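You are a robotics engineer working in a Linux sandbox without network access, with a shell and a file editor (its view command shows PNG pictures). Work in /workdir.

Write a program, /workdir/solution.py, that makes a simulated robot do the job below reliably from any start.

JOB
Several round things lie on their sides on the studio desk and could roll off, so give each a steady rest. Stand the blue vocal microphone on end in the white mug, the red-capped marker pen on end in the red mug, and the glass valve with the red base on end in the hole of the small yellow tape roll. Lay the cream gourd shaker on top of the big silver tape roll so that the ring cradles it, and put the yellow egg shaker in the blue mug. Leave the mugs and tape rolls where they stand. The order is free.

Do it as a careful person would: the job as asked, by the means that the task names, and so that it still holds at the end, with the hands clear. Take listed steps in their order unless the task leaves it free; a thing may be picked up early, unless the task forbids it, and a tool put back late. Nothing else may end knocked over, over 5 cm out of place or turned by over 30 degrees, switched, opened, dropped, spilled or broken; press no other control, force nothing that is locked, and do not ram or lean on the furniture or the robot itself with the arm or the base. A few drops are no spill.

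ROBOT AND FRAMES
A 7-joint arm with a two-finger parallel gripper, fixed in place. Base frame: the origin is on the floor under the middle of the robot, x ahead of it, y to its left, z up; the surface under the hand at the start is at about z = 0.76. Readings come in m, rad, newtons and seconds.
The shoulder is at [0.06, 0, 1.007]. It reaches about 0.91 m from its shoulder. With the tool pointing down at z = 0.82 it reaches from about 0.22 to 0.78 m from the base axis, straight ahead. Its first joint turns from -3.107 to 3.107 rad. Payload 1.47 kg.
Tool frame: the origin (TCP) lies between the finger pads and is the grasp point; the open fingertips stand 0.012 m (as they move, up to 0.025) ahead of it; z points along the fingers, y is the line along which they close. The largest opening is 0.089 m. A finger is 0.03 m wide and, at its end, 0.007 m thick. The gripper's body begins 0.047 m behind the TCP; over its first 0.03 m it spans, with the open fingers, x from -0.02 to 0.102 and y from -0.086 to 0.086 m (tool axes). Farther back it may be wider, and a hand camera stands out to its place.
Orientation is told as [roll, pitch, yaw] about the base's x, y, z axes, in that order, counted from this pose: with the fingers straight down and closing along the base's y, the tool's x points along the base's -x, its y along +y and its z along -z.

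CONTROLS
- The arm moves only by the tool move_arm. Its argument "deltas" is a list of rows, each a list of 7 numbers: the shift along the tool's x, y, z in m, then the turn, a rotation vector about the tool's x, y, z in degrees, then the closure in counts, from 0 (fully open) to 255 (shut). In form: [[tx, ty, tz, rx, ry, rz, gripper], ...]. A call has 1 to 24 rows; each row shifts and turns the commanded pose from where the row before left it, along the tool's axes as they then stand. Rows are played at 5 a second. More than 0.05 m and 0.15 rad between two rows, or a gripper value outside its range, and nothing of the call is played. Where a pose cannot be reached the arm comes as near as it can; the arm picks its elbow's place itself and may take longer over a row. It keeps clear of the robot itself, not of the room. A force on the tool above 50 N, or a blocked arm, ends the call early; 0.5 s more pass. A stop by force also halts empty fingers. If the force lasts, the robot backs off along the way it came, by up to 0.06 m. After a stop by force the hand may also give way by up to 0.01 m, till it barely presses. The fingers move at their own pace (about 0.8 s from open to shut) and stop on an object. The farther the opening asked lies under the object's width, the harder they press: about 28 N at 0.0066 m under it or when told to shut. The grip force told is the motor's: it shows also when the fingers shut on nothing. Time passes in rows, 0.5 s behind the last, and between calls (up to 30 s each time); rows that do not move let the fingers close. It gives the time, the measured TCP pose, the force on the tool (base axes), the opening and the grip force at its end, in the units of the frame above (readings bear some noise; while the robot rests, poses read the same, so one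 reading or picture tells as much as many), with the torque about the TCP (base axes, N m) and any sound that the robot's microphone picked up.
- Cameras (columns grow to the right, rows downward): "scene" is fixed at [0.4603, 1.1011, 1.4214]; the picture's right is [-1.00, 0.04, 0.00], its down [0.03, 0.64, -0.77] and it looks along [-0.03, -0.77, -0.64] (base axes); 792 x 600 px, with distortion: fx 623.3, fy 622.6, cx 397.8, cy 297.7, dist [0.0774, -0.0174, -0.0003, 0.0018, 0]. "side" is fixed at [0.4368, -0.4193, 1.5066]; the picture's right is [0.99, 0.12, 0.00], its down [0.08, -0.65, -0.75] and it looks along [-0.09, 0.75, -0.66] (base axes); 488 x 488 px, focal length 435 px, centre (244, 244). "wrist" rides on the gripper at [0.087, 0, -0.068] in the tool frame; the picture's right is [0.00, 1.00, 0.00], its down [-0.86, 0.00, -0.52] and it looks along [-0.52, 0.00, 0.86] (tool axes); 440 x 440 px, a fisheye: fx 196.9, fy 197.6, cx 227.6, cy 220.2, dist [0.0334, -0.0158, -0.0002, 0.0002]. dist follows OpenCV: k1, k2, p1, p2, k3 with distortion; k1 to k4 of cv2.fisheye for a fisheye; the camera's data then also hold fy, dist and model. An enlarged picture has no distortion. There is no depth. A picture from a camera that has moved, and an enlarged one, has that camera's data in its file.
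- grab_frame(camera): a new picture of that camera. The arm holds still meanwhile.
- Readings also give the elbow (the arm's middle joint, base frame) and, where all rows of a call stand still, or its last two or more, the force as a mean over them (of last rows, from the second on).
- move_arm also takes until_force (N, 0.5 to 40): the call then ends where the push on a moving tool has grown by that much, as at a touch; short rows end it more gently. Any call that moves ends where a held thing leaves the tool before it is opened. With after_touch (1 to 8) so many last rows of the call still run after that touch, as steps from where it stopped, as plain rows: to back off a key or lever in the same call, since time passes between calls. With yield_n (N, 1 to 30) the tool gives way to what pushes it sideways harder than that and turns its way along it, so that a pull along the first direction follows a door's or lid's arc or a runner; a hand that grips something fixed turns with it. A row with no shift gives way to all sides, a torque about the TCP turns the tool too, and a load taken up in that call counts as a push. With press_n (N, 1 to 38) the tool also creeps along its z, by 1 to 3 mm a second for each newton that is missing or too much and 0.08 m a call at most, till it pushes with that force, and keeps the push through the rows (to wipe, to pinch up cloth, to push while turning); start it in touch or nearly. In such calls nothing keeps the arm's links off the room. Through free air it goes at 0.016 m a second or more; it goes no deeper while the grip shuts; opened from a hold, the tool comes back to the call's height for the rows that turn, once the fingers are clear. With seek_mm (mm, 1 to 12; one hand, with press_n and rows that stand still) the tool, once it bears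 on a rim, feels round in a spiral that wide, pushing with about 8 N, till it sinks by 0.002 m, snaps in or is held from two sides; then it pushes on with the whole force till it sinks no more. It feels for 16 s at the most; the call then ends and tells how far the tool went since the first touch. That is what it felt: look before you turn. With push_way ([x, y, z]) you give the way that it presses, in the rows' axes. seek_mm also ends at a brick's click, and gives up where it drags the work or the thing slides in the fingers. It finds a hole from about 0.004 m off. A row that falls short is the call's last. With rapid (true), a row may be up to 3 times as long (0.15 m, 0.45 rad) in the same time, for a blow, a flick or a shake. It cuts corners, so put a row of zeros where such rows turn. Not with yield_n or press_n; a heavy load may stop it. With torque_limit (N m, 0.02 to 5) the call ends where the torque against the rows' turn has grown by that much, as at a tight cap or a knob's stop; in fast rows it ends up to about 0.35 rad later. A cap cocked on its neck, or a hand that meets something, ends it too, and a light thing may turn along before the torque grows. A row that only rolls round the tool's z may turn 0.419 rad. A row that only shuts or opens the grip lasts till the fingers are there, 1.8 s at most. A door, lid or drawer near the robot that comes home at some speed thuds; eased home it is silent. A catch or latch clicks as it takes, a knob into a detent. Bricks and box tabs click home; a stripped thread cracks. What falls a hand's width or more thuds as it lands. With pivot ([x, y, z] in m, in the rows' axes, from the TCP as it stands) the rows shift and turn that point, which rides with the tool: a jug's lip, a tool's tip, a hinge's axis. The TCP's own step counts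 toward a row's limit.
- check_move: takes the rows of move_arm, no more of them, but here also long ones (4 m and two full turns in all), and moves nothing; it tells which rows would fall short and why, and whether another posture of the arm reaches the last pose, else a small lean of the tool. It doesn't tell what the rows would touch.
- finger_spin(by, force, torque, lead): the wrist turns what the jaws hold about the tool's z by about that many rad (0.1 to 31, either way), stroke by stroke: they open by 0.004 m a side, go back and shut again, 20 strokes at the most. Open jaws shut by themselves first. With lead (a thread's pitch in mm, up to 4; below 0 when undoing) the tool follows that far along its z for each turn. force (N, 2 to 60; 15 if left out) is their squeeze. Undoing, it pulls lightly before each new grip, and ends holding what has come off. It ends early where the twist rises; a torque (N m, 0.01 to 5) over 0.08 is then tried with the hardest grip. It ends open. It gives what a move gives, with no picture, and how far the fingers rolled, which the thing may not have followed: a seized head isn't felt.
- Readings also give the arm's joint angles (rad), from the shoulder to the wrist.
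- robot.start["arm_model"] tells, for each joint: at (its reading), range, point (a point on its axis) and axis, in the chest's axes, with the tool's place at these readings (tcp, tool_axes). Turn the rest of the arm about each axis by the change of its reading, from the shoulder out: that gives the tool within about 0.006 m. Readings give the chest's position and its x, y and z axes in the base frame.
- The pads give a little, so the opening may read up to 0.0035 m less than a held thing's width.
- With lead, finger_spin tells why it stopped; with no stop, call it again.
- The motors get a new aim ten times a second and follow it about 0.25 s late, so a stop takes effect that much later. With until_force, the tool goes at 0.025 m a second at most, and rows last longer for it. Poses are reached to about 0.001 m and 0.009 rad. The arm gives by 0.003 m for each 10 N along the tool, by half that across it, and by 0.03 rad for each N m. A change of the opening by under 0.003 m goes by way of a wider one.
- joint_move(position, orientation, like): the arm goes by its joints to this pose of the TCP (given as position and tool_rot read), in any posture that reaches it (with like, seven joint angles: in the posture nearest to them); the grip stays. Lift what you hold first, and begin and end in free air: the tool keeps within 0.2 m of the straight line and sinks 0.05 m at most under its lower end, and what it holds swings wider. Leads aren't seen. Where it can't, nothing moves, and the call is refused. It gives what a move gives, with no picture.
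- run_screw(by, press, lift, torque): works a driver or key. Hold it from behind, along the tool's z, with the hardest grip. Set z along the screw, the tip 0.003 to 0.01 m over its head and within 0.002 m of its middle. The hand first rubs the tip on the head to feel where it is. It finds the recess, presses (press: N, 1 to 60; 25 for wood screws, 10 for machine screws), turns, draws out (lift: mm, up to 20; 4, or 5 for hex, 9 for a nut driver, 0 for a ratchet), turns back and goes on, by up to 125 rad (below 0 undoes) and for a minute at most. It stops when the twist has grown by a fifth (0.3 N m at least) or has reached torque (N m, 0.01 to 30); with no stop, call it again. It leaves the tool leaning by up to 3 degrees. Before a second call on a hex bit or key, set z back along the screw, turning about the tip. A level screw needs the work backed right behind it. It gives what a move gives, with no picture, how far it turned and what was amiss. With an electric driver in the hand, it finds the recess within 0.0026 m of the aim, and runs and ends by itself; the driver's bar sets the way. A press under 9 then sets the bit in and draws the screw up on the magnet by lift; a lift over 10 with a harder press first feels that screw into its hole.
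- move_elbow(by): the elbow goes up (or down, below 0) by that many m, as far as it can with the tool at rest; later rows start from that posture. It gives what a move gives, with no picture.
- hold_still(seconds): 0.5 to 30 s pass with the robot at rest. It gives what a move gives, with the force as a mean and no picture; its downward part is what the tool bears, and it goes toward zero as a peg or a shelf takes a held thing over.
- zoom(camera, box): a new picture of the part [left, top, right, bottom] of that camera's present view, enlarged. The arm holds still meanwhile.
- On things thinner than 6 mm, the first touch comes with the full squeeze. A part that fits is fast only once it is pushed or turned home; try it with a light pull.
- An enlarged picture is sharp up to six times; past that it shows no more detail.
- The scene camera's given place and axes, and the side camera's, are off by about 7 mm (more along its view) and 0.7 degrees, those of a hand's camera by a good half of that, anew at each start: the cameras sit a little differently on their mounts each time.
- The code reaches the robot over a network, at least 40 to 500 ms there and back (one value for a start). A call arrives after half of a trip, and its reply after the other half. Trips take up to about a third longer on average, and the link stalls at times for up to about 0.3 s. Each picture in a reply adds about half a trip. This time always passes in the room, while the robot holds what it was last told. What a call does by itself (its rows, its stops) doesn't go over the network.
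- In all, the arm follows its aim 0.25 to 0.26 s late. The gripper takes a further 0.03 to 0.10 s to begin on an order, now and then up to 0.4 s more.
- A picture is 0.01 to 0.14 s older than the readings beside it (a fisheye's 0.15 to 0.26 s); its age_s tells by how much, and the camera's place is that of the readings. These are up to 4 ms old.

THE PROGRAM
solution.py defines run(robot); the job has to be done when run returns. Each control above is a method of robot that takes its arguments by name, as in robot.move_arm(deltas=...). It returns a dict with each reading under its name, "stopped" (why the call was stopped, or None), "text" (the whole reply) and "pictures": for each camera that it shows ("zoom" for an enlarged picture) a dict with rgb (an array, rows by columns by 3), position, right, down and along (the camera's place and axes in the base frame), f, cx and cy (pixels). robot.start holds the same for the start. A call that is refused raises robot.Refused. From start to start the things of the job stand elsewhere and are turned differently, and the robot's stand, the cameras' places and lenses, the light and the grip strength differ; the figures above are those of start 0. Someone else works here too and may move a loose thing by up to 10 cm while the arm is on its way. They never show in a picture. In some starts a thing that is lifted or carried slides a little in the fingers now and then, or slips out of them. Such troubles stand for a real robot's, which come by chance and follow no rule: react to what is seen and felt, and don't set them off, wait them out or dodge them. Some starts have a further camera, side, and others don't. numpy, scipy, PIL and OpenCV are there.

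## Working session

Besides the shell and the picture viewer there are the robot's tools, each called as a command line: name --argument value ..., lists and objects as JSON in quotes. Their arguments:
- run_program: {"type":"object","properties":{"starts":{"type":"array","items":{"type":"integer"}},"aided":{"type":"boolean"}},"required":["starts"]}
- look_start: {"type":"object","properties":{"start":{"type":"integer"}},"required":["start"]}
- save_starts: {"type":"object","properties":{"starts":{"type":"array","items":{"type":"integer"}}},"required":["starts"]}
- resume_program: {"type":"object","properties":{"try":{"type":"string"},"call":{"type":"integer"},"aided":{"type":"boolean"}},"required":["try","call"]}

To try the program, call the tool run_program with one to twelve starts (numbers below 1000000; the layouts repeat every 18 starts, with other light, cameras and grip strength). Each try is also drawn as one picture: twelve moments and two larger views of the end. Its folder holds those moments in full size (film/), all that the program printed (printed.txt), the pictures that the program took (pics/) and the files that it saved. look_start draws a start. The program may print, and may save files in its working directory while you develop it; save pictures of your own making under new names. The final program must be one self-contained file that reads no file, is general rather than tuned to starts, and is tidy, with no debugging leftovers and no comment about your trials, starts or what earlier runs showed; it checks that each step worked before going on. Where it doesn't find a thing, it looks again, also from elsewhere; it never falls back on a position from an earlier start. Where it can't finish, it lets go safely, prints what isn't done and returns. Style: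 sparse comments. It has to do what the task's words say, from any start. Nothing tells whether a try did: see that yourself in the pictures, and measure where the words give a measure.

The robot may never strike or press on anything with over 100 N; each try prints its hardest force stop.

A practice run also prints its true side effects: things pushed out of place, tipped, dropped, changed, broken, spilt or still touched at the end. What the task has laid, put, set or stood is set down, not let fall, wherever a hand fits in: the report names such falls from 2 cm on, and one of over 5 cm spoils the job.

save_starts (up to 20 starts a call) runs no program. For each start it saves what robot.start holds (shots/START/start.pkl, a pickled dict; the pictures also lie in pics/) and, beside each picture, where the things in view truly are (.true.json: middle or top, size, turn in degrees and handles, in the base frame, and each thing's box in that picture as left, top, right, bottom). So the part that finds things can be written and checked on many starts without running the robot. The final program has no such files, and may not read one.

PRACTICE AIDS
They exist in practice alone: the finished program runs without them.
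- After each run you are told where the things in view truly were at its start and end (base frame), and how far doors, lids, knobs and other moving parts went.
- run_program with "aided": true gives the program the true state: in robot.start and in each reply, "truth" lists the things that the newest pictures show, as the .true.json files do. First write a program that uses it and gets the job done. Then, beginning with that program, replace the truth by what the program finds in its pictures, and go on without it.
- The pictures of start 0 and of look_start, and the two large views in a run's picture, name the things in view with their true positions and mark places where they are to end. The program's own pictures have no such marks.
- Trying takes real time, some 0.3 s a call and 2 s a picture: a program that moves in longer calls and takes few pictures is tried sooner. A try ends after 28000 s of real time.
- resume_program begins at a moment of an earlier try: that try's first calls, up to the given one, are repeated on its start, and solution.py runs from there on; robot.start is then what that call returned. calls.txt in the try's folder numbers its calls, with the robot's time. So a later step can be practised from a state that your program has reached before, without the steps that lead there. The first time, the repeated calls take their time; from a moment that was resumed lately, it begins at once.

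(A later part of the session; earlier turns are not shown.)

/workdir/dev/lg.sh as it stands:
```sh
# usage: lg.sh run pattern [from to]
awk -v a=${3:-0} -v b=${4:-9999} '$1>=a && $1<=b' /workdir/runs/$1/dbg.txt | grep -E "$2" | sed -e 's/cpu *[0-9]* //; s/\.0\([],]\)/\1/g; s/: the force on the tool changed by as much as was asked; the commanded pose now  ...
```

```bash
cd /workdir; export OPENBLAS_NUM_THREADS=1; f='gauge|carry|TROUBLE|lower|route|set down|examine|choose|find valve|picked|SAGG'; sh dev/lg.sh 026_start130 "$f" 55 90 | cut -c1-160;  sh dev/lg.sh 026_start130 "$f" 150 195 | cut -c1-160; echo; sh dev/lg.sh 026_start102 "$f" 110 145 | cut -c1-160
```

```text
 57   88.6s find valve n2 True 0.59 at [610,180] err[1,1,0] yaw -157/-35 elev 88/tilt90 z[0.76,0.855]
 61   95.7s picked valve w30.6 [-8.6,-0,26.5]
 64   98.3s carry placings cost0.1 tilt50 to go [-0,0,1] w30.6 [0.7,0.7,-0,1.5,-0.8,1.4,2.2]
 68   99.4s gauge valve 0.46 [0.62,0,0] moved [0.3,0.1,-14.3] 13.4deg err[-4,10,9] yaw -72/-34 elev 77/tilt90 z[0.799,0.894] w30.6
 73  109.5s carry layings cost2.0 tilt26 to go [-0,-0,-0] w30.6 [0.2,-0,0,2.6,-0.9,0.6,-1.3]
 77  110.6s gauge valve 0.43 [0.5,0.3,0] moved [-1.8,-0,2.5] 0.8deg err[-2,3,12] yaw 128/139 elev -1/tilt41 z[0.78,0.845] w30.6
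 78  112.3s carry layings cost2.0 tilt26 to go [0,0,0] w30.6 [0.2,-0.1,0,2.6,-0.8,0.6,-1.3]
 79  114.6s lower short 20.1 [-0.2,0.5,1] stopped in row 8
 85  119.7s find valve n2 True 0.61 at [468,23] err[-1,3,0] yaw 127/127 elev -0/tilt36 z[0.753,0.797]
 90  128.9s choose valve final cost0.2 tilt40 pitch40 s23 w55 [0.4,-0.1,0.1,2.6,-1,0.8,2.3]
154  205.3s choose valve final cost0.1 tilt49 pitch40 s23 w55 [0.7,0.7,0,1.5,-0.8,1.4,2.3]
157  206.4s find valve n2 True 0.47 at [610,178] err[0,2,-0] yaw -109/-1 elev 87/tilt90 z[0.76,0.855]
161  213.8s picked valve w30.9 [-8.1,-0,25.7]
162  215.1s carry placings cost0.1 tilt51 to go [-1,-0,-0] w30.9 [0.7,0.7,-0,1.5,-0.8,1.4,2.3]
166  216.2s gauge valve 0.32 [0.35,0,0] moved [9.2,-0,-18.8] 24.5deg err[-3,11,19] yaw 109/-2 elev 66/tilt91 z[0.799,0.895] w30.9
167  218.8s carry TROUBLE no way to put the valve down
170  226.4s set down here
186  242.4s find valve n4 False 0.32 at [608,187] err[6,-5,-31] yaw 109/8 elev 0/tilt98 z[0.755,0.857]
186  242.4s examine valve [601,194,805] True 0.59 err[-1,1,1] yaw 118/8 elev 60/tilt98 z[0.755,0.857]
188  249.9s choose valve final cost0.1 tilt20 pitch40 s23 w55 [0.2,0.5,-0,1.6,0.4,1.2,-2]
191  251.0s find valve n2 True 0.53 at [602,194] err[-0,2,1] yaw 120/8 elev 62/tilt98 z[0.755,0.857]
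195  258.7s picked valve w31.3 [-7.8,0,26.2]

110  193.6s choose valve final cost0.1 tilt50 pitch40 s23 w55 [1,0.5,0,1.8,-1,1.2,2.2]
113  194.9s find valve n2 True 0.60 at [536,318] err[2,1,1] yaw 168/-52 elev 88/tilt90 z[0.76,0.855]
117  205.4s picked valve w30.1 [-9.5,0,25.1]
118  207.0s carry placings cost0.1 tilt48 to go [-1,-0,0] w30.1 [0.9,0.4,-0,1.9,-1,1,2.2]
121  208.4s gauge valve 0.44 [0.5,0] moved [-6.2,-0.5,-6.5] 16.2deg err[-6,5,0] yaw -37/-51 elev 74/tilt88 z[0.798,0.895] w30.1
127  219.9s carry layings cost1.0 tilt26 to go [-0,-0,0] w30.1 [0.8,0.3,-0,2.2,0.7,0.6,1.4]
130  221.3s gauge valve 0.45 [0.53,0.29] moved [1,-0.2,-1.5] 0.7deg err[0,1,8] yaw -71/-75 elev -1/tilt20 z[0.788,0.847] w30.1
133  226.3s carry layings cost1.0 tilt25 to go [-0,0,-0] w30.1 [0.8,0.3,-0,2.1,0.7,0.6,1.5]
134  229.1s lower short 17.7 [-0.4,0.3,-0.3] stopped in row 8
140  235.4s find valve n2 True 0.57 at [377,437] err[1,2,0] yaw -71/-71 elev 0/tilt0 z[0.76,0.791]
145  246.8s choose valve final cost0.0 tilt40 pitch40 s23 w55 [0.7,0.2,-0,2.2,1.1,0.8,-2.1]
```

```bash
cd /workdir; ls; ls dev; wc -l src/*; cat dev/harness.py; cat dev/use_harness.sh; cat dev/build.sh
```

```text
dev
pics
runs
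shots
solution.py
src
start0
v
__pycache__
base.py
build.sh
cal.pkl
calls.py
cases.py
draw.py
ed.py
feels.py
guard.py
harness.py
held.py
i_job_old.py
lamp.py
lg.sh
logs.py
mont.py
moves.py
phys.py
prog.py
replay.py
rooms.pkl
rooms.py
show1.py
slides.py
stats.py
t_bump.py
t_cal.py
t_carry.py
t_gauge.py
t_gauge0.py
t_global.py
t_gourd.py
t_handle.py
t_hem.py
t_lamp.py
t_plan.py
t_plan2.py
t_rest.py
t_scores.py
t_search.py
t_stuck.py
t_stuck2.py
t_survey.py
t_vrest.py
t_vrest2.py
truth.py
use_harness.sh
v_furn.py
v_gauge.py
v_room.py
v_speaker.py
valves.py
widths.py
   60 src/a_head.py
   92 src/b_shapes.py
  384 src/c_vision.py
  174 src/d_room.py
  118 src/e_body.py
  287 src/f_plan.py
   69 src/g_arm.py
   46 src/h_eyes.py
  528 src/i_job.py
 1758 total
"""Development wrapper: logs each step of the job against the truth (when aided) to dbg.txt."""
import sys,time,traceback,json,pickle,resource
sys.path.insert(0,'/workdir/dev')
import numpy as np
from guard import Guard,Overdue
from truth import convert
NAMES={'gourd':'gourd shaker','egg':'egg shaker','pen':'marker pen','microphone':'vocal microphone','valve':'amplifier valve','silver roll':'duct tape','yellow roll':'insulating tape'}
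def instrument(P,robot,out):
    t0=time.time(); c0=time.process_time(); known={}
    def say(*a):
        print(f"{len(robot.log)-1:3d} {next(x[2]['clock'] for x in reversed(robot.log) if isinstance(x[2],dict) and 'clock' in x[2]):6.1f}s cpu{time.process_time()-c0:4.0f}",*a,file=out,flush=True)
    def r(v,k=1000,d=1): return np.round(np.asarray(v,float)*k,d).tolist()
    def tru(name,near):
        T=None
        for n,k,rep in reversed(robot.log[-6:]):
            if isinstance(rep,dict) and rep.get('truth'):
                c=[t for t in rep['truth'] if t['name']==NAMES.get(name,'mug')]
                if c:
                    t=min(c,key=lambda t:np.linalg.norm(np.array(t['centre'])-near))
                    if name in NAMES or np.linalg.norm(np.array(t['centre'])-near)<0.16: return t
    def err(th):
        t=tru(th.name,th.centre)
        if not t: return 'notruth'
        c=np.array(t['centre'],float)
        if 'mug' in th.name: c=c-0.019*P.heading(np.radians(t['yaw']))
        mid=th.centre+(th.shape.top/2*P.UP if th.shape.hollow else 0)
        s=f"err{r(mid-c,1000,0)}"
        if not th.shape.hollow:
            off=0 if th.name in('gourd','pen') else -90
            s+=f" yaw {np.degrees(np.arctan2(th.axis[1],th.axis[0])):.0f}/{(t['yaw']+off+180)%360-180:.0f} elev {np.degrees(np.arcsin(th.axis[2])):.0f}/tilt{t.get('tilt')} z{t['foot_top_z']}"
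        return s
    def wrap(cls,name,after,before=None):
        f=getattr(cls,name)
        def g(self,*a,**k):
            b=before(self,*a,**k) if before else None
            try: res=f(self,*a,**k)
            except P.Trouble as e:
                if not getattr(e,'said',0): say(name,'TROUBLE',e); e.said=1
                raise
            except ValueError as e:
                if not getattr(e,'said',0): say(name,'BUG',e); traceback.print_exc(file=out); e.said=1
                raise
            after(self,res,b,*a,**k); return res
        setattr(cls,name,g)
    dv=P.Eyes.develop
    def develop(s,camera,data):
        pic=dv(s,camera,data); key=camera if len(robot.log)==1 else next(iter(robot.log[-1][2]['pictures']))
        pic.meta=(len(robot.log)-1,key,camera,s.arm.p,s.arm.R,s.arm.width,s.arm.q); return pic
    P.Eyes.develop=develop
    def case(kind,s,name,pics,res,args=None,th=None):
        tup=lambda t:t and (t.name,t.centre,t.axis,t.score,t.side)
        th=th or s.room.things.get(name)
        robot.cases.append(dict(kind=kind,name=name,call=len(robot.log)-1,pics=[p.meta for p in pics],res=res,args=args,thing=tup(th),truth=th and tru(name,th.centre),
            errors={c:e.copy() for c,e in s.eyes.errors.items()},things=[tup(t) for t in s.room.things.values()],held=tup(s.held),done=set(s.done),lost=set(s.lost),handles=dict(s.room.handles),lamp=s.room.lamp))
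    def a_find(s,res,b,name,pics,*a):
        case('find',s,name,pics,res,a); th=s.room.things.get(name); say('find',name,f'n{len(pics)}',res,th and f'{th.score:.2f} at {r(th.centre[:2],1000,0)} {err(th)}')
    wrap(P.Scout,'find',a_find)
    def a_gauge(s,res,b,pics,*a):
        h=s.held; th=h.in_room(s.arm.p,s.arm.R); case('gauge',s,h.name,pics,h is not b,(b.centre,b.axis,b.side),th)
        say('gauge',h.name,f'{h.score:.2f}' if h is not b else 'KEPT',[round(P.match(th,[p]),2) for p in pics],'moved',r(h.centre-b.centre),f'{np.degrees(P.angle_between(h.axis,b.axis)):.1f}deg',err(th),f'w{s.arm.width*1000:.1f}')
    wrap(P.Scout,'gauge',a_gauge,lambda s,*a:s.held)
    bp=P.pose_in_target; last={}
    def best_poses(*a):
        last['f']=bp(*a); return last['f']
    P.pose_in_target=best_poses
    def a_rest(s,res,b,name,pics,least):
        f=last['f'][0] if last['f'] else None; case('rest',s,name,pics,res,None,f)
        say('at_rest',name,f'n{len(pics)}',res,name in s.done,f and f"{f.score:.2f} off{r(f.centre-s.room.things[P.TASKS[name].target].centre,1000,0)} {err(f)}")
    wrap(P.Scout,'spot_in_target',a_rest)
    def a_choose(s,res,b,name,*a):
        m,final=res; h=s.room.things[name].in_tool(m.p,m.R)
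        say('choose',name,'final' if final else 'LAY',f"cost{m.cost:.1f} tilt{np.degrees(P.angle_between(m.R[:,2],-P.UP)):.0f} pitch{np.degrees(np.arcsin(-h.axis[2])):.0f} s{-h.centre@h.axis*1000:.0f} w{m.width*1000:.0f}",r(m.q,1,1))
    wrap(P.Job,'approach',a_choose)
    for n in ('stow','review'): wrap(P.Job,n,lambda *a:None)
    wrap(P.Scout,'examine',lambda s,res,b,name,pt:say('examine',name,r(pt,1000,0),res,res and f'{s.room.things[name].score:.2f} '+err(s.room.things[name])))
    wrap(P.Job,'pick_up',lambda s,res,b,*a,**k:say('picked',s.held.name,f'w{s.arm.width*1000:.1f}',r(s.held.centre)))
    wrap(P.Job,'carry',lambda s,e,b,d:say('carry',d.__name__,f'cost{e.cost:.1f} tilt{np.degrees(P.angle_between(e.R[:,2],-P.UP)):.0f} to go {r(e.outer-s.arm.p,1000,0)} w{s.arm.width*1000:.1f}',r(e.q,1,1)))
    wrap(P.Job,'lower',lambda s,res,b,*a:say('lower short',r(res),robot.last['force'],robot.last['stopped']))
    wrap(P.Job,'let_go',lambda s,res,b,*a:say('let go'))
    wrap(P.Job,'recover',lambda s,res,b,*a:say('recovered'))
    wrap(P.Job,'set_down_here',lambda s,res,b,*a:say('set down here'))
    wrap(P.Job,'check_grip',lambda s,res,b,*a,**k:s.held is b or say('SAGGED',err(s.held.in_room(s.arm.p,s.arm.R))),lambda s,*a,**k:s.held)
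    wrap(P.Job,'stow',lambda s,res,b,n,w:n in s.done or say('postponed',n))
    wrap(P.Arm,'press_down',lambda s,res,b,**k:say('feel',k,r(s.p-b),robot.last['force'],str(robot.last['stopped'])[:50]),lambda s,**k:s.p)
    wrap(P.Scout,'seek_out',lambda s,res,b,*a:say('sought',a,res))
    wrap(P.Scout,'travel',lambda s,res,b,*a:res or say('no route'))
    wrap(P.Scout,'survey',lambda s,res,b:say('survey',{c:r(e) for c,e in s.eyes.errors.items()},'lamp',s.room.lamp and r(s.room.lamp[0][:2],1000,0),'\n    '+'; '.join(f'{n} {t.score:.2f}' for n,t in s.room.things.items()),'handles',[(round(np.degrees(np.arctan2(h[1],h[0]))),(tru(n,s.room.things[n].centre) or {}).get('yaw')) for n,h in s.room.handles.items()]))
    def a_order(s,res,b,control,**k):
        if res: say('  stopped:',res[:200],robot.last.get('force'))
    wrap(P.Arm,'order',a_order)
    return say
def run(robot,P,seconds=6000,calls=600,noside=False):
    if noside:
        robot.start['pictures'].pop('side',None)
    robot=Guard(robot,seconds,calls); robot.cases=[]; out=open('dbg.txt','w'); t=time.time()
    say=instrument(P,robot,out)
    try: P.run(robot)
    except BaseException as e:
        print('CRASH',repr(e)[:200]); traceback.print_exc(file=out)
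    finally:
        say('end'); robot.save(); pickle.dump(robot.cases,open('cases.pkl','wb')); out.close(); print(f'wall {time.time()-t:.0f}s cpu {time.process_time():.0f}s calls {robot._n} rss {resource.getrusage(0).ru_maxrss//1024}MB')
sh /workdir/dev/build.sh
cat > /workdir/solution.py <<EOF
import os,sys,shutil; os.environ['OPENBLAS_NUM_THREADS']='1'; sys.path.insert(0,'/workdir/dev')
import prog,harness
def run(robot):
    shutil.copy('/workdir/dev/prog.py','prog_used.py'); harness.run(robot,prog,noside=${1:-False})
EOF
cd /workdir/src; cat $(ls *.py | sort) > /workdir/dev/prog.py
```

```bash
cd /workdir; cat src/a_head.py src/b_shapes.py src/c_vision.py
```

```text
"""Gives the round things on the studio desk a steady rest in the mugs and tape rolls."""
import warnings
from contextlib import suppress
from dataclasses import dataclass, replace
from itertools import islice

import cv2
import numpy as np
from scipy.sparse.csgraph import dijkstra
from scipy.spatial.transform import Rotation

DESK = 0.76
UP = np.array([0.0, 0.0, 1.0])
SHOULDER = np.array([0.06, 0.0, 0.0])
TOOL_DOWN = np.diag([-1.0, 1.0, -1.0])


class Trouble(Exception):
    """A step did not go as planned."""


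def norm(v):
    return np.linalg.norm(v, axis=-1)


def unit(v):
    v = np.asarray(v, float)
    return v / np.maximum(norm(v), 1e-12)[..., None]


def dot(a, b):
    return np.sum(a * b, axis=-1)


def level(v):
    return np.asarray(v, float) * [1, 1, 0]


def heading(angle):
    return np.stack([np.cos(angle), np.sin(angle), np.zeros_like(angle)], -1)


def turn(vector):
    return Rotation.from_rotvec(vector).as_matrix()


def angle_between(a, b):
    return np.arccos(np.clip(dot(a, b), -1, 1))


def ramp(x, zero, one):
    return np.clip((x - zero) / (one - zero), 0, 1)


def tool_axes(z, x):
    z = unit(z)
    x = unit(x - dot(x, z)[..., None] * z)
    return np.stack([x, np.cross(z, x), z], -1)


# ---------------------------------------------------------------- shapes

class Shape:
    """A body of revolution. Its outline lists (height, radius, colour up to the next point), in mm.

    `glass` is the radius of a clear envelope around it.
    """

    def __init__(self, outline, key, rest=0.0, droop=0.0, hollow=False, glass=0.0):
        self.s = np.array([p[0] for p in outline]) / 1000
        self.r = np.array([p[1] for p in outline]) / 1000
        self.colours = np.array([COLOURS.index(p[2]) for p in outline[:-1]])
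        self.normals = unit(np.stack([np.diff(self.s), -np.diff(self.r)], -1))
        self.lengths = np.hypot(np.diff(self.s), np.diff(self.r))
        self.foot, self.top, self.radius = self.s.min(), self.s.max(), self.r.max()
        self.bore, self.slender = self.r[-1] if hollow else 0.0, self.top > 3 * self.radius
        self.key, self.rest, self.droop, self.hollow, self.glass = COLOURS.index(key), rest, droop, hollow, glass

    def opaque_at(self, s):
        last = np.argmax(self.s) + 1
        return np.interp(s, self.s[:last], self.r[:last], left=0, right=0)

    def radius_at(self, s):
        return np.maximum(self.opaque_at(s), self.glass)

    def stations(self, spacing):
        """Points along the outline: their segment, height and radius."""
        counts = np.maximum(1, np.round(self.lengths / spacing)).astype(int)
        i = np.repeat(np.arange(len(counts)), counts)
        t = np.concatenate([(np.arange(n) + 0.5) / n for n in counts])
        return i, self.s[i] + t * np.diff(self.s)[i], self.r[i] + t * np.diff(self.r)[i]

    def lying(self, xy, yaw):
        centre = np.concatenate([xy, np.full(np.shape(yaw) + (1,), DESK + self.rest)], -1)
        if self.hollow:
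            return centre, np.broadcast_to(UP, centre.shape)
        return centre, unit(heading(yaw) + self.droop * UP)


COLOURS = ("any", "red", "blue", "navy", "yellow", "cream", "white", "pale", "grey", "dark", "card", "wood")
WOOD = COLOURS.index("wood")


def mug(glaze, rim, key):
    return Shape([(2, 38.5, glaze), (94, 39, rim), (94.1, 35.7, "grey"), (70, 35.5, None)], key, hollow=True)


SHAPES = {
    "red mug": mug("red", "any", "red"),
    "blue mug": mug("navy", "any", "navy"),
    "silver roll": Shape([(0, 57.5, "any"), (48, 57.5, "white"), (48, 40.8, "card"), (48, 38, "card"),
                          (25, 38, None)], "white", hollow=True),
    "yellow roll": Shape([(0, 31, "yellow"), (19, 31, "yellow"), (19, 20.3, "any"), (19, 17.25, "card"),
                          (9, 17.25, None)], "yellow", hollow=True),
    "white mug": mug("pale", "white", "grey"),
    "microphone": Shape([(-105, 0, "blue"), (-105, 13.5, "blue"), (-102, 15.8, "blue"), (42, 16, "dark"),
                         (43, 17.5, "dark"), (58, 20, "grey"), (74, 24, "grey"), (88, 22, "grey"),
                         (101, 13.5, "grey"), (105.5, 0, None)], "blue", rest=0.0206, droop=0.044),
    "gourd": Shape([(-68, 0, "any"), (-68, 19, "cream"), (-46, 30.5, "cream"), (-20, 34.3, "cream"),
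                    (20, 34.3, "cream"), (46, 30.5, "cream"), (68, 19, "any"), (68, 0, None)], "cream", rest=0.035),
    "egg": Shape([(-28, 0, "yellow"), (-27.5, 11.5, "yellow"), (-18, 20, "yellow"), (-4, 22, "yellow"),
                  (16, 17, "yellow"), (26.5, 8, "yellow"), (28, 0, None)], "yellow", rest=0.0215),
    "pen": Shape([(-67.5, 0, "red"), (-67.5, 8.2, "red"), (-59, 8.4, "white"), (20.5, 8.4, "red"),
                  (22, 8.9, "red"), (64, 8.8, "red"), (67.5, 7, "red"), (67.5, 0, None)], "red", rest=0.009),
    "valve": Shape([(-35.5, 0, "any"), (-35.5, 15.4, "red"), (-13.5, 15.4, "any"), (-13.4, 8, "any"),
                    (27, 8, "dark"), (27.1, 11.5, "dark"), (36, 13, "dark"), (44, 9.5, "dark"), (49, 0, None)],
                   "red", rest=0.0155, glass=0.0153),
}


@dataclass
class Thing:
    name: str
    centre: np.ndarray
    axis: np.ndarray
    score: float = 0.0
    side: tuple = (0.0, 0.0, 1.0)   # the side that was on top as it lay

    @property
    def shape(self):
        return SHAPES[self.name]

    def point(self, s):
        return self.centre + np.multiply.outer(s, self.axis)

    def in_tool(self, p, R):
        return replace(self, centre=(self.centre - p) @ R, axis=self.axis @ R, side=self.side @ R)

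    def in_room(self, p, R):
        return replace(self, centre=p + R @ self.centre, axis=R @ self.axis, side=R @ self.side)


# ---------------------------------------------------------------- pictures

class Lens:
    """A camera at one pose. `error` is the correction of its mount: a shift and a turn in its own axes."""

    def __init__(self, data, error):
        self.told = np.array(data["position"], float)
        self.told_axes = Rotation.from_matrix([data["right"], data["down"], data["along"]]).as_matrix()
        self.focal = np.array([data["f"], data.get("fy", data["f"])])
        self.middle = np.array([data["cx"], data["cy"]])
        self.size = np.array(data["rgb"].shape[1::-1])
        self.dist, self.model, self.error = data.get("dist"), data.get("model"), error

    @property
    def position(self):
        return self.told + self.error[:3] @ self.told_axes

    def project(self, points):
        axes = turn(self.error[3:]).T @ self.told_axes
        x, y, z = np.moveaxis((points - self.position) @ axes.T, -1, 0)
        if self.model == "fisheye":
            r = np.hypot(x, y) + 1e-12
            angle = np.arctan2(r, z)
            gain = angle * np.polyval([*self.dist[::-1], 1], np.minimum(angle, 1.5) ** 2) / r
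            x, y = x * gain, y * gain
        else:
            x, y = x / np.maximum(z, 1e-3), y / np.maximum(z, 1e-3)
            if self.dist is not None:
                k1, k2, p1, p2, k3 = self.dist
                r2 = np.minimum(x * x + y * y, 1.5)
                gain = np.polyval([k3, k2, k1, 1], r2)
                x, y = (x * gain + 2 * p1 * x * y + p2 * (r2 + 2 * x * x),
                        y * gain + 2 * p2 * x * y + p1 * (r2 + 2 * y * y))
        return np.stack([x, y], -1) * self.focal + self.middle - 0.5

    def covers(self, uv, border=2):
        inside = np.all((uv > border) & (uv < self.size - 1 - border), -1)
        if self.model == "fisheye":
            inside &= norm(uv - self.middle) < 0.47 * self.size[0]
        return inside


def colour_maps(rgb):
    """How well each pixel fits each of COLOURS."""
    hue, sat, val = cv2.split(cv2.cvtColor(rgb / 255, cv2.COLOR_RGB2HSV))
    hue = (hue + 60) % 360 - 60
    lit = ramp(val, 0.04, 0.1)
    glare = ramp(val, 0.85, 0.97)
    warm = ramp(hue, 14, 22) * ramp(hue, 75, 65)
    maps = {
        "any": np.ones_like(hue),
        "red": ramp(hue, -35, -20) * ramp(hue - 6 * glare, 21, 13) * ramp(sat + 0.15 * glare, 0.25, 0.5) * lit,
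        "blue": ramp(hue, 190, 208) * ramp(hue, 275, 245) * ramp(sat + 0.15 * glare, 0.1, 0.3) * lit,
        "yellow": warm * ramp(hue + 20 * sat, 49, 55) * ramp(sat + 0.15 * glare, 0.42, 0.6) * lit,
        "cream": np.maximum(ramp(hue, 37, 45) * ramp(hue, 110, 80) * ramp(sat, 0.03, 0.1), glare)
        * ramp(sat - 0.15 * glare, 0.5, 0.36) * ramp(val, 0.12, 0.3),
        "white": ramp(sat - 0.15 * glare, 0.3, 0.15) * ramp(val, 0.2, 0.4),
        "grey": ramp(sat, 0.38, 0.22) * lit,
        "dark": np.maximum(ramp(val, 0.55, 0.35), ramp(sat, 0.33, 0.2)) * ramp(sat * val, 0.3, 0.18),
        "card": np.maximum(warm * ramp(sat, 0.1, 0.22), ramp(val, 0.2, 0.1)),
        "wood": np.maximum(warm * ramp(sat, 0.14, 0.27) * ramp(val, 0.1, 0.22), glare * ramp(hue, 120, 80)),
    }
    cool = ramp(rgb[..., 2] / (rgb[..., 0] + 1), 0.8, 0.95) * ramp(val, 0.42, 0.3) * ramp(val, 0.06, 0.14)
    maps["navy"] = np.maximum(maps["blue"], 0.7 * cool)
    maps["pale"] = ramp(val, 0.18, 0.32) * (1 - np.maximum(maps["navy"], maps["red"]))
    return np.stack([maps[name] for name in COLOURS], -1)


class Picture(Lens):
    def __init__(self, data, error, hides):
        super().__init__(data, error)
        self.rgb = cv2.GaussianBlur(data["rgb"].astype(np.float32), (0, 0), 0.6)
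        self.maps = np.round(255 * colour_maps(self.rgb)).astype(np.uint8)
        self.hides = hides

    def colour(self, uv, which):
        u, v = np.moveaxis(np.clip(np.round(uv), 0, self.size - 1).astype(int), -1, 0)
        return self.maps[v, u, which] / 255

    def shows(self, points, uv, name=None):
        seen = self.covers(uv)
        seen[seen] = ~self.hides(self.position, points[seen], name)
        return seen


def facing_axes(centre, axis, eye):
    """The directions across the axis, toward the eye and sideways, and the eye's distance and height."""
    height = dot(eye - centre, axis)
    across = eye - centre - height[..., None] * axis + 1e-7
    toward = unit(across)
    return toward, np.cross(axis, toward), norm(across), height


def colour_score(name, centres, axes, picture, hasty=False):
    """For many poses: how well the surface has its colours, whether it is on wood, and how much of it shows."""
    shape = SHAPES[name]
    toward, side, far, height = facing_axes(centres, axes, picture.position)
    basis = np.stack([axes, toward, side], 1)
    i, s, r = shape.stations(0.014)
    angles = np.radians(np.arange(0, 360, 30) if shape.hollow else [-35, 0, 35])
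    keep = shape.colours[i] > 0
    i, s, r = (np.repeat(a[keep], len(angles)) for a in (i, s, r))
    phi = np.resize(angles, len(i))
    points = centres[:, None] + np.stack([s, r * np.cos(phi), r * np.sin(phi)], -1) @ basis
    facing = shape.normals[i, 0] * (far[:, None] * np.cos(phi) - r) + shape.normals[i, 1] * (height[:, None] - s)
    uv = picture.project(points)
    grazing = 0.05 if shape.hollow else 0.2
    weight = ramp(facing / np.hypot(far, height)[:, None] - grazing, 0, 0.45) * np.minimum(shape.lengths[i], 0.014)
    weight *= (shape.normals[i, 0] > -0.9) | (
        (shape.top - s) * far[:, None] < -2 * shape.bore * np.cos(phi) * (height[:, None] - shape.top))
    seen = weight * (picture.covers(uv) if hasty else picture.shows(points, uv, name))
    fits = picture.colour(uv, shape.colours[i]) * seen
    inside = np.ones(len(centres))
    for colour in np.unique(shape.colours[i]):
        part = shape.colours[i] == colour
        inside *= (fits[:, part].sum(1) + 0.002) / (seen[:, part].sum(1) + 0.003)

    if shape.hollow:
        phi = np.radians(np.arange(-100, 101, 20))
        rim = (shape.radius + 0.01) * np.stack([0 * phi, np.cos(phi), np.sin(phi)], -1)
        around = np.concatenate([rim, [[shape.top, -shape.radius - 0.01, 0]]])
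    else:
        s = np.linspace(shape.foot + 0.006, shape.top - 0.006, 7)
        r = shape.radius_at(s) + 0.008
        beyond = 0.008 + 0.5 * shape.radius
        around = np.concatenate([np.stack([s, 0 * s, r], -1), np.stack([s, 0 * s, -r], -1),
                                 [[shape.foot - beyond, 0, 0], [shape.top + beyond, 0, 0]] * 2])
    uv = picture.project(centres[:, None] + around @ basis)
    apart = 1 - 0.75 * picture.colour(uv, shape.key).mean(1)
    on_desk = ramp(picture.colour(uv, WOOD).mean(1), -0.1, 0.4)
    share = seen.sum(1) / (weight.sum(1) + 1e-9)
    if shape.slender:   # seen end on, it looks like any round hole
        share *= ramp(far / np.hypot(far, height), 0.15, 0.35)
    return inside * apart, on_desk, share


def contour(thing, eye, spacing):
    """Points on the edges that an eye sees, the edges' directions, and the colours on their inner side."""
    shape = thing.shape
    toward, side, far, height = facing_axes(thing.centre, thing.axis, eye)

    def radial(phi):
        return np.outer(np.cos(phi), toward) + np.outer(np.sin(phi), side)

    def facing(i, s, r, phi):
        return shape.normals[i, 0] * (far * np.cos(phi) - r) + shape.normals[i, 1] * (height - s) > 0

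    def slope(i, phi):
        return np.outer(shape.normals[i, 0], thing.axis) - shape.normals[i, 1][:, None] * radial(phi)

    parts = []
    i, s, r = shape.stations(spacing)
    cos = (r - shape.normals[i, 1] * (height - s) / np.maximum(shape.normals[i, 0], 1e-6)) / far
    keep = (np.abs(cos) < 0.98) & (shape.normals[i, 0] > 0.1)
    i, s, r, cos = i[keep], s[keep], r[keep], cos[keep]
    for sign in (1, -1):
        phi = sign * np.arccos(cos)
        parts.append((thing.point(s) + r[:, None] * radial(phi), slope(i, phi), -radial(phi), shape.colours[i]))
    for k in range(0 if shape.hollow else 1, len(shape.s) - 1):
        s, r = shape.s[k], shape.r[k]
        phi = np.linspace(0, 2 * np.pi, int(2 * np.pi * r / spacing) + 6, endpoint=False)
        above = facing(k, s, r, phi)
        below = facing(k - 1, s, r, phi) & (k > 0)
        keep = (above | below) if shape.colours[k] != shape.colours[k - 1] else (above != below)
        upper = above & (~below | (shape.colours[k - 1] == 0))
        phi, i, sign = phi[keep], np.where(upper, k, k - 1)[keep], np.where(upper, 1, -1)[keep]
        parts.append((thing.point(s) + r * radial(phi), radial(phi + np.pi / 2),
                      sign[:, None] * slope(i, phi), shape.colours[i]))
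    columns = [np.concatenate(column) for column in zip(*parts)]
    if shape.hollow:
        return columns
    rays = columns[0][:, None] + np.geomspace(0.004, 0.12, 12)[:, None] * unit(eye - columns[0])[:, None]
    s = dot(rays - thing.centre, thing.axis)
    clear = np.all(norm(rays - thing.point(s)) > shape.opaque_at(s) - 0.001, 1)
    return [column[clear] for column in columns]


@dataclass
class Edges:
    points: np.ndarray
    normals: np.ndarray   # how a shift of the point moves its edge, per m
    offsets: np.ndarray   # where the edge was found, in m
    strength: np.ndarray
    pixel: float


def find_edges(thing, picture, reach):
    """Searches across each expected edge, up to `reach` m, for the real one."""
    pixel = norm(thing.centre - picture.position) / picture.focal[0]
    points, tangents, inward, colours = contour(thing, picture.position, max(0.002, 2 * pixel))
    uv = picture.project(points)
    seen = picture.shows(points, uv, thing.name)
    if seen.sum() < 8:
        return None
    points, tangents, inward, colours, uv = (a[seen] for a in (points, tangents, inward, colours, uv))
    jacobian = (picture.project(points[:, None] + 1e-4 * np.eye(3)) - uv[:, None]) / 1e-4
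    along = unit(np.einsum("ni,nij->nj", tangents, jacobian))
    out = along[:, ::-1] * [1, -1]
    out *= np.where(dot(np.einsum("ni,nij->nj", inward, jacobian), out) > 0, -1, 1)[:, None]
    normals = np.einsum("nij,nj->ni", jacobian, out)
    scale = norm(normals)
    width = np.maximum(reach * scale, 1.5)
    steps = np.arange(-int(width.max()) - 4, int(width.max()) + 5)
    line = uv[:, None] + steps[:, None] * out[:, None]
    profile = sum(cv2.remap(picture.rgb, (line + k * along[:, None]).astype(np.float32), None, cv2.INTER_LINEAR,
                            borderMode=cv2.BORDER_REPLICATE) for k in (-1.5, 0, 1.5)) / 3
    change = np.roll(profile, -1, 1) - np.roll(profile, 1, 1)
    mean = (np.roll(profile, -2, 1) + np.roll(profile, 2, 1)) / 2 + 20
    shade = dot(change, unit(mean))
    # A change of tint counts for more than one of brightness, which may be only a shadow.
    response = np.sqrt(0.25 * shade ** 2 + 4 * np.maximum(norm(change) ** 2 - shade ** 2, 0)) / norm(mean)
    peak = (response >= np.roll(response, 1, 1)) & (response > np.roll(response, -1, 1))
    inner = picture.colour(line - 2.5 * out[:, None], colours[:, None])
    strength = response / (response + 0.06) * (0.4 + 0.6 * inner) * peak * (np.abs(steps) <= width[:, None] + 0.5)
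    best = np.argmax(strength * (1 - 0.5 * np.minimum(np.abs(steps) / width[:, None], 1)), 1)
    best = np.clip(best, 1, len(steps) - 2)
    rows = np.arange(len(points))
    a, b, c = (response[rows, best + k] for k in (-1, 0, 1))
    offsets = steps[best] + np.clip(0.5 * (c - a) / np.maximum(2 * b - a - c, 1e-9), -0.5, 0.5)
    return Edges(points, normals / scale[:, None], offsets / scale, strength[rows, best], pixel)


def robust_solve(rows, offsets, strength, noise, spread, reach, shift=0.0):
    """Least squares that discounts stray edges; the unknowns have a prior of `spread` around -shift."""
    x = np.zeros(rows.shape[1])
    for scale in (1.0, 0.6, 0.35, 0.25):
        tolerance = np.maximum(scale * reach, noise)
        weight = strength ** 2 / (1 + ((offsets - rows @ x) / tolerance) ** 2) ** 2 / (3 * tolerance) ** 2
        x = np.linalg.solve((rows.T * weight) @ rows + np.diag(spread ** -2.0),
                            rows.T @ (weight * offsets) - shift / spread ** 2)
    return x


def edge_noise(edges):
    return np.full(len(edges.points), 0.0003 + 0.5 * edges.pixel)


ON_DESK = (np.eye(3), np.array([0.03, 0.03, 1e-5, 1e-5, 1e-5, 0.5]))


def fit(thing, pictures, reach, freedom=ON_DESK):
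    """Moves a thing's outline onto the edges in the pictures. `freedom`: axes, and spreads along and about them."""
    basis, spread = freedom
    shift = np.zeros(6)
    for span in np.geomspace(reach, 0.0012, 6):
        found = [e for e in (find_edges(thing, picture, span) for picture in pictures) if e]
        if not found:
            break
        points, normals, offsets, strength = (np.concatenate([getattr(e, field) for e in found])
                                              for field in ("points", "normals", "offsets", "strength"))
        rows = np.hstack([normals @ basis, np.cross(points - thing.centre, normals) @ basis])
        noise = np.concatenate([edge_noise(e) for e in found])
        step = robust_solve(rows, offsets, strength, noise, spread, span, shift)
        shift += step
        thing = replace(thing, centre=thing.centre + basis @ step[:3], axis=turn(basis @ step[3:]) @ thing.axis)
    return replace(thing, score=match(thing, pictures))


def best_views(scores, seen):
    """The mean score of the two best views, in rows; glare or shade may spoil the others."""
    order = np.argsort(-scores, 0)
    scores, seen = np.take_along_axis(scores, order, 0), np.take_along_axis(seen, order, 0)
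    weight = seen * (0.1 + np.clip((2 - np.cumsum(seen, 0)) / (seen + 1e-9) + 1, 0, 1))
    return np.sum(weight * scores, 0) / np.maximum(weight.sum(0), min(0.4 * len(seen), 2))


def match(thing, pictures):
    """From 0 to 1: how well the pictures show this thing at this pose."""
    slack = 0.0014 if thing.name == "gourd" else 0.0005
    scores, seen = np.zeros((2, len(pictures)))
    for k, picture in enumerate(pictures):
        colour, _, share = colour_score(thing.name, thing.centre[None], thing.axis[None], picture)
        edges = share[0] > 0.15 and find_edges(thing, picture, slack + 0.001)
        if edges:
            near = np.exp(-0.5 * (edges.offsets / (slack + 0.6 * edges.pixel)) ** 2)
            # Only the valve's dome tells how it leans, and it has few edges.
            dome = (thing.name == "valve") & ((edges.points - thing.centre) @ thing.axis > 0.026)
            sharp = np.average(near * ramp(edges.strength, 0.15, 0.55), weights=1 + 3 * dome)
            scores[k], seen[k] = sharp * colour[0] ** 0.35, share[0]
    return float(0.6 * best_views(scores, seen) + 0.4 * np.max(scores * ramp(seen, 0.1, 0.6), initial=0))


def strongest(points, scores, count, apart):
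    """Indices of the best points that lie apart from each other."""
    scores, chosen = scores.copy(), []
    while len(chosen) < count and scores.size and scores.max() > 0:
        chosen.append(np.argmax(scores))
        scores[norm(points - points[chosen[-1]]) < apart] = 0
    return chosen


def grid(low, high, step):
    return np.stack(np.meshgrid(*(np.arange(a, b, step) for a, b in zip(low, high)), indexing="ij"), -1)


def best_poses(name, centres, axes, pictures, freedom, count):
    """Fits the most promising of many poses to the pictures, best first."""
    def promise(rows, hasty):
        colour, on_desk, seen = np.transpose([colour_score(name, centres[rows], axes[rows], picture, hasty)
                                              for picture in pictures], (1, 0, 2))
        return best_views(colour * (on_desk if freedom is ON_DESK else 1), seen)

    rows, places = np.arange(len(centres)), np.hstack([centres, 0.025 * axes])
    size = min(SHAPES[name].radius, 0.02)
    if len(rows) > 600:
        scores = np.concatenate([promise(part, True) for part in np.array_split(rows, len(rows) // 3000 + 1)])
        rows = np.array(strongest(places, scores, 400, 0.4 * size), int)
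    picks = strongest(places[rows], promise(rows, False), count, size) if len(rows) else []
    found, reach = [], max(0.008, 0.35 * SHAPES[name].radius)
    for k in rows[picks]:
        found.append(fit(Thing(name, centres[k], axes[k]), pictures, reach, freedom))
        if len(found) > 1 and max(thing.score for thing in found) > 0.5:
            break
    found.sort(key=lambda thing: -thing.score)
    again = [fit(thing, pictures, reach, freedom) for thing in found[:2] if 0.15 < found[0].score < 0.5]
    return sorted(found + again, key=lambda thing: -thing.score)


def search(name, pictures, middle, span, free=None):
    """Where this thing may rest on the desk, best first. `free` tells which points it can take up."""
    shape = SHAPES[name]
    xy = grid(middle[:2] - span, middle[:2] + span, 0.007 if shape.radius > 0.03 else 0.005).reshape(-1, 2)
    xy = xy[(norm(xy - middle[:2]) < span) & (norm(xy) > 0.15) & (norm(xy) < 1.05)]
    i, s, _ = shape.stations(0.002)
    key = np.median(s[shape.colours[i] == shape.key])
    cells, _ = shape.lying(xy, np.zeros(len(xy)))
    votes, views = np.zeros((2, len(xy)))
    for picture in pictures:
        points = cells
        if shape.hollow:
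            out = 0.0 if shape.key == COLOURS.index("grey") else shape.radius - 0.006
            points = cells + key * UP + out * unit(level(picture.position - cells))
        uv = picture.project(points)
        views += picture.covers(uv)
        votes += picture.covers(uv) * picture.colour(uv, shape.key) * near_desk(picture, uv)
    use = np.flatnonzero(votes > 0.28 * np.maximum(views, 1))
    yaws = np.radians([0] if shape.hollow else np.arange(0, 180 if name == "gourd" else 360,
                                                         20 if shape.radius > 0.021 > shape.top / 4 else 10))
    use = use[np.argsort(-votes[use])[:30000 // len(yaws)]]
    centres, axes = shape.lying(np.repeat(xy[use], len(yaws), 0), np.tile(yaws, len(use)))
    if not shape.hollow:
        centres = centres - key * level(axes)
    keep = free(centres) if free else slice(None)
    return best_poses(name, centres[keep], axes[keep], pictures, ON_DESK, int(3 + 12 * span))


def near_desk(picture, uv):
    size = int(0.1 * picture.focal[0] / max(picture.position[2] - DESK, 0.1)) | 1
    u, v = np.clip(np.round(uv), 0, picture.size - 1).astype(int).T
    return cv2.blur(picture.maps[..., WOOD], (size, size))[v, u] > 25


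def calibrate(sightings, spreads, loose=0.03):
    """Corrects the cameras' mounts so that all pictures agree on where the rings stand.

    `sightings` pairs pictures with the rings as they appear in them; `spreads` lists (error, its spread).
    """
    rings = {ring.name: ring for _, ring in sightings}
    column = {name: 2 * k for k, name in enumerate(rings)}
    column.update({id(error): 2 * len(rings) + 6 * k for k, (error, _) in enumerate(spreads)})
    spread = np.concatenate([np.full(2 * len(rings), loose)] + [s for _, s in spreads])
    for reach in (0.04, 0.008, 0.003, 0.0015, 0.0012):
        parts = []
        for picture, ring in sightings:
            seen = ring if reach > 0.01 else rings[ring.name]
            edges = find_edges(seen, picture, min(reach, 0.003))
            if not edges:
                continue
            rows = np.zeros((len(edges.points), len(spread)))
            k, c = column[ring.name], column[id(picture.error)]
            rows[:, k:k + 2] = edges.normals[:, :2]
            rows[:, c:c + 3] = -edges.normals @ picture.told_axes.T
            rows[:, c + 3:c + 6] = -np.cross(edges.points - picture.position, edges.normals) @ picture.told_axes.T
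            parts.append((rows, edges.offsets + edges.normals @ (seen.centre - rings[ring.name].centre),
                          edges.strength, edge_noise(edges)))
        shift = np.concatenate([np.zeros(2 * len(rings))] + [error for error, _ in spreads])
        step = robust_solve(*map(np.concatenate, zip(*parts)), spread, reach, shift)
        for name, ring in rings.items():
            rings[name] = replace(ring, centre=ring.centre + [*step[column[name]:column[name] + 2], 0])
        for error, _ in spreads:
            error += step[column[id(error)]:column[id(error)] + 6]
    return rings
```

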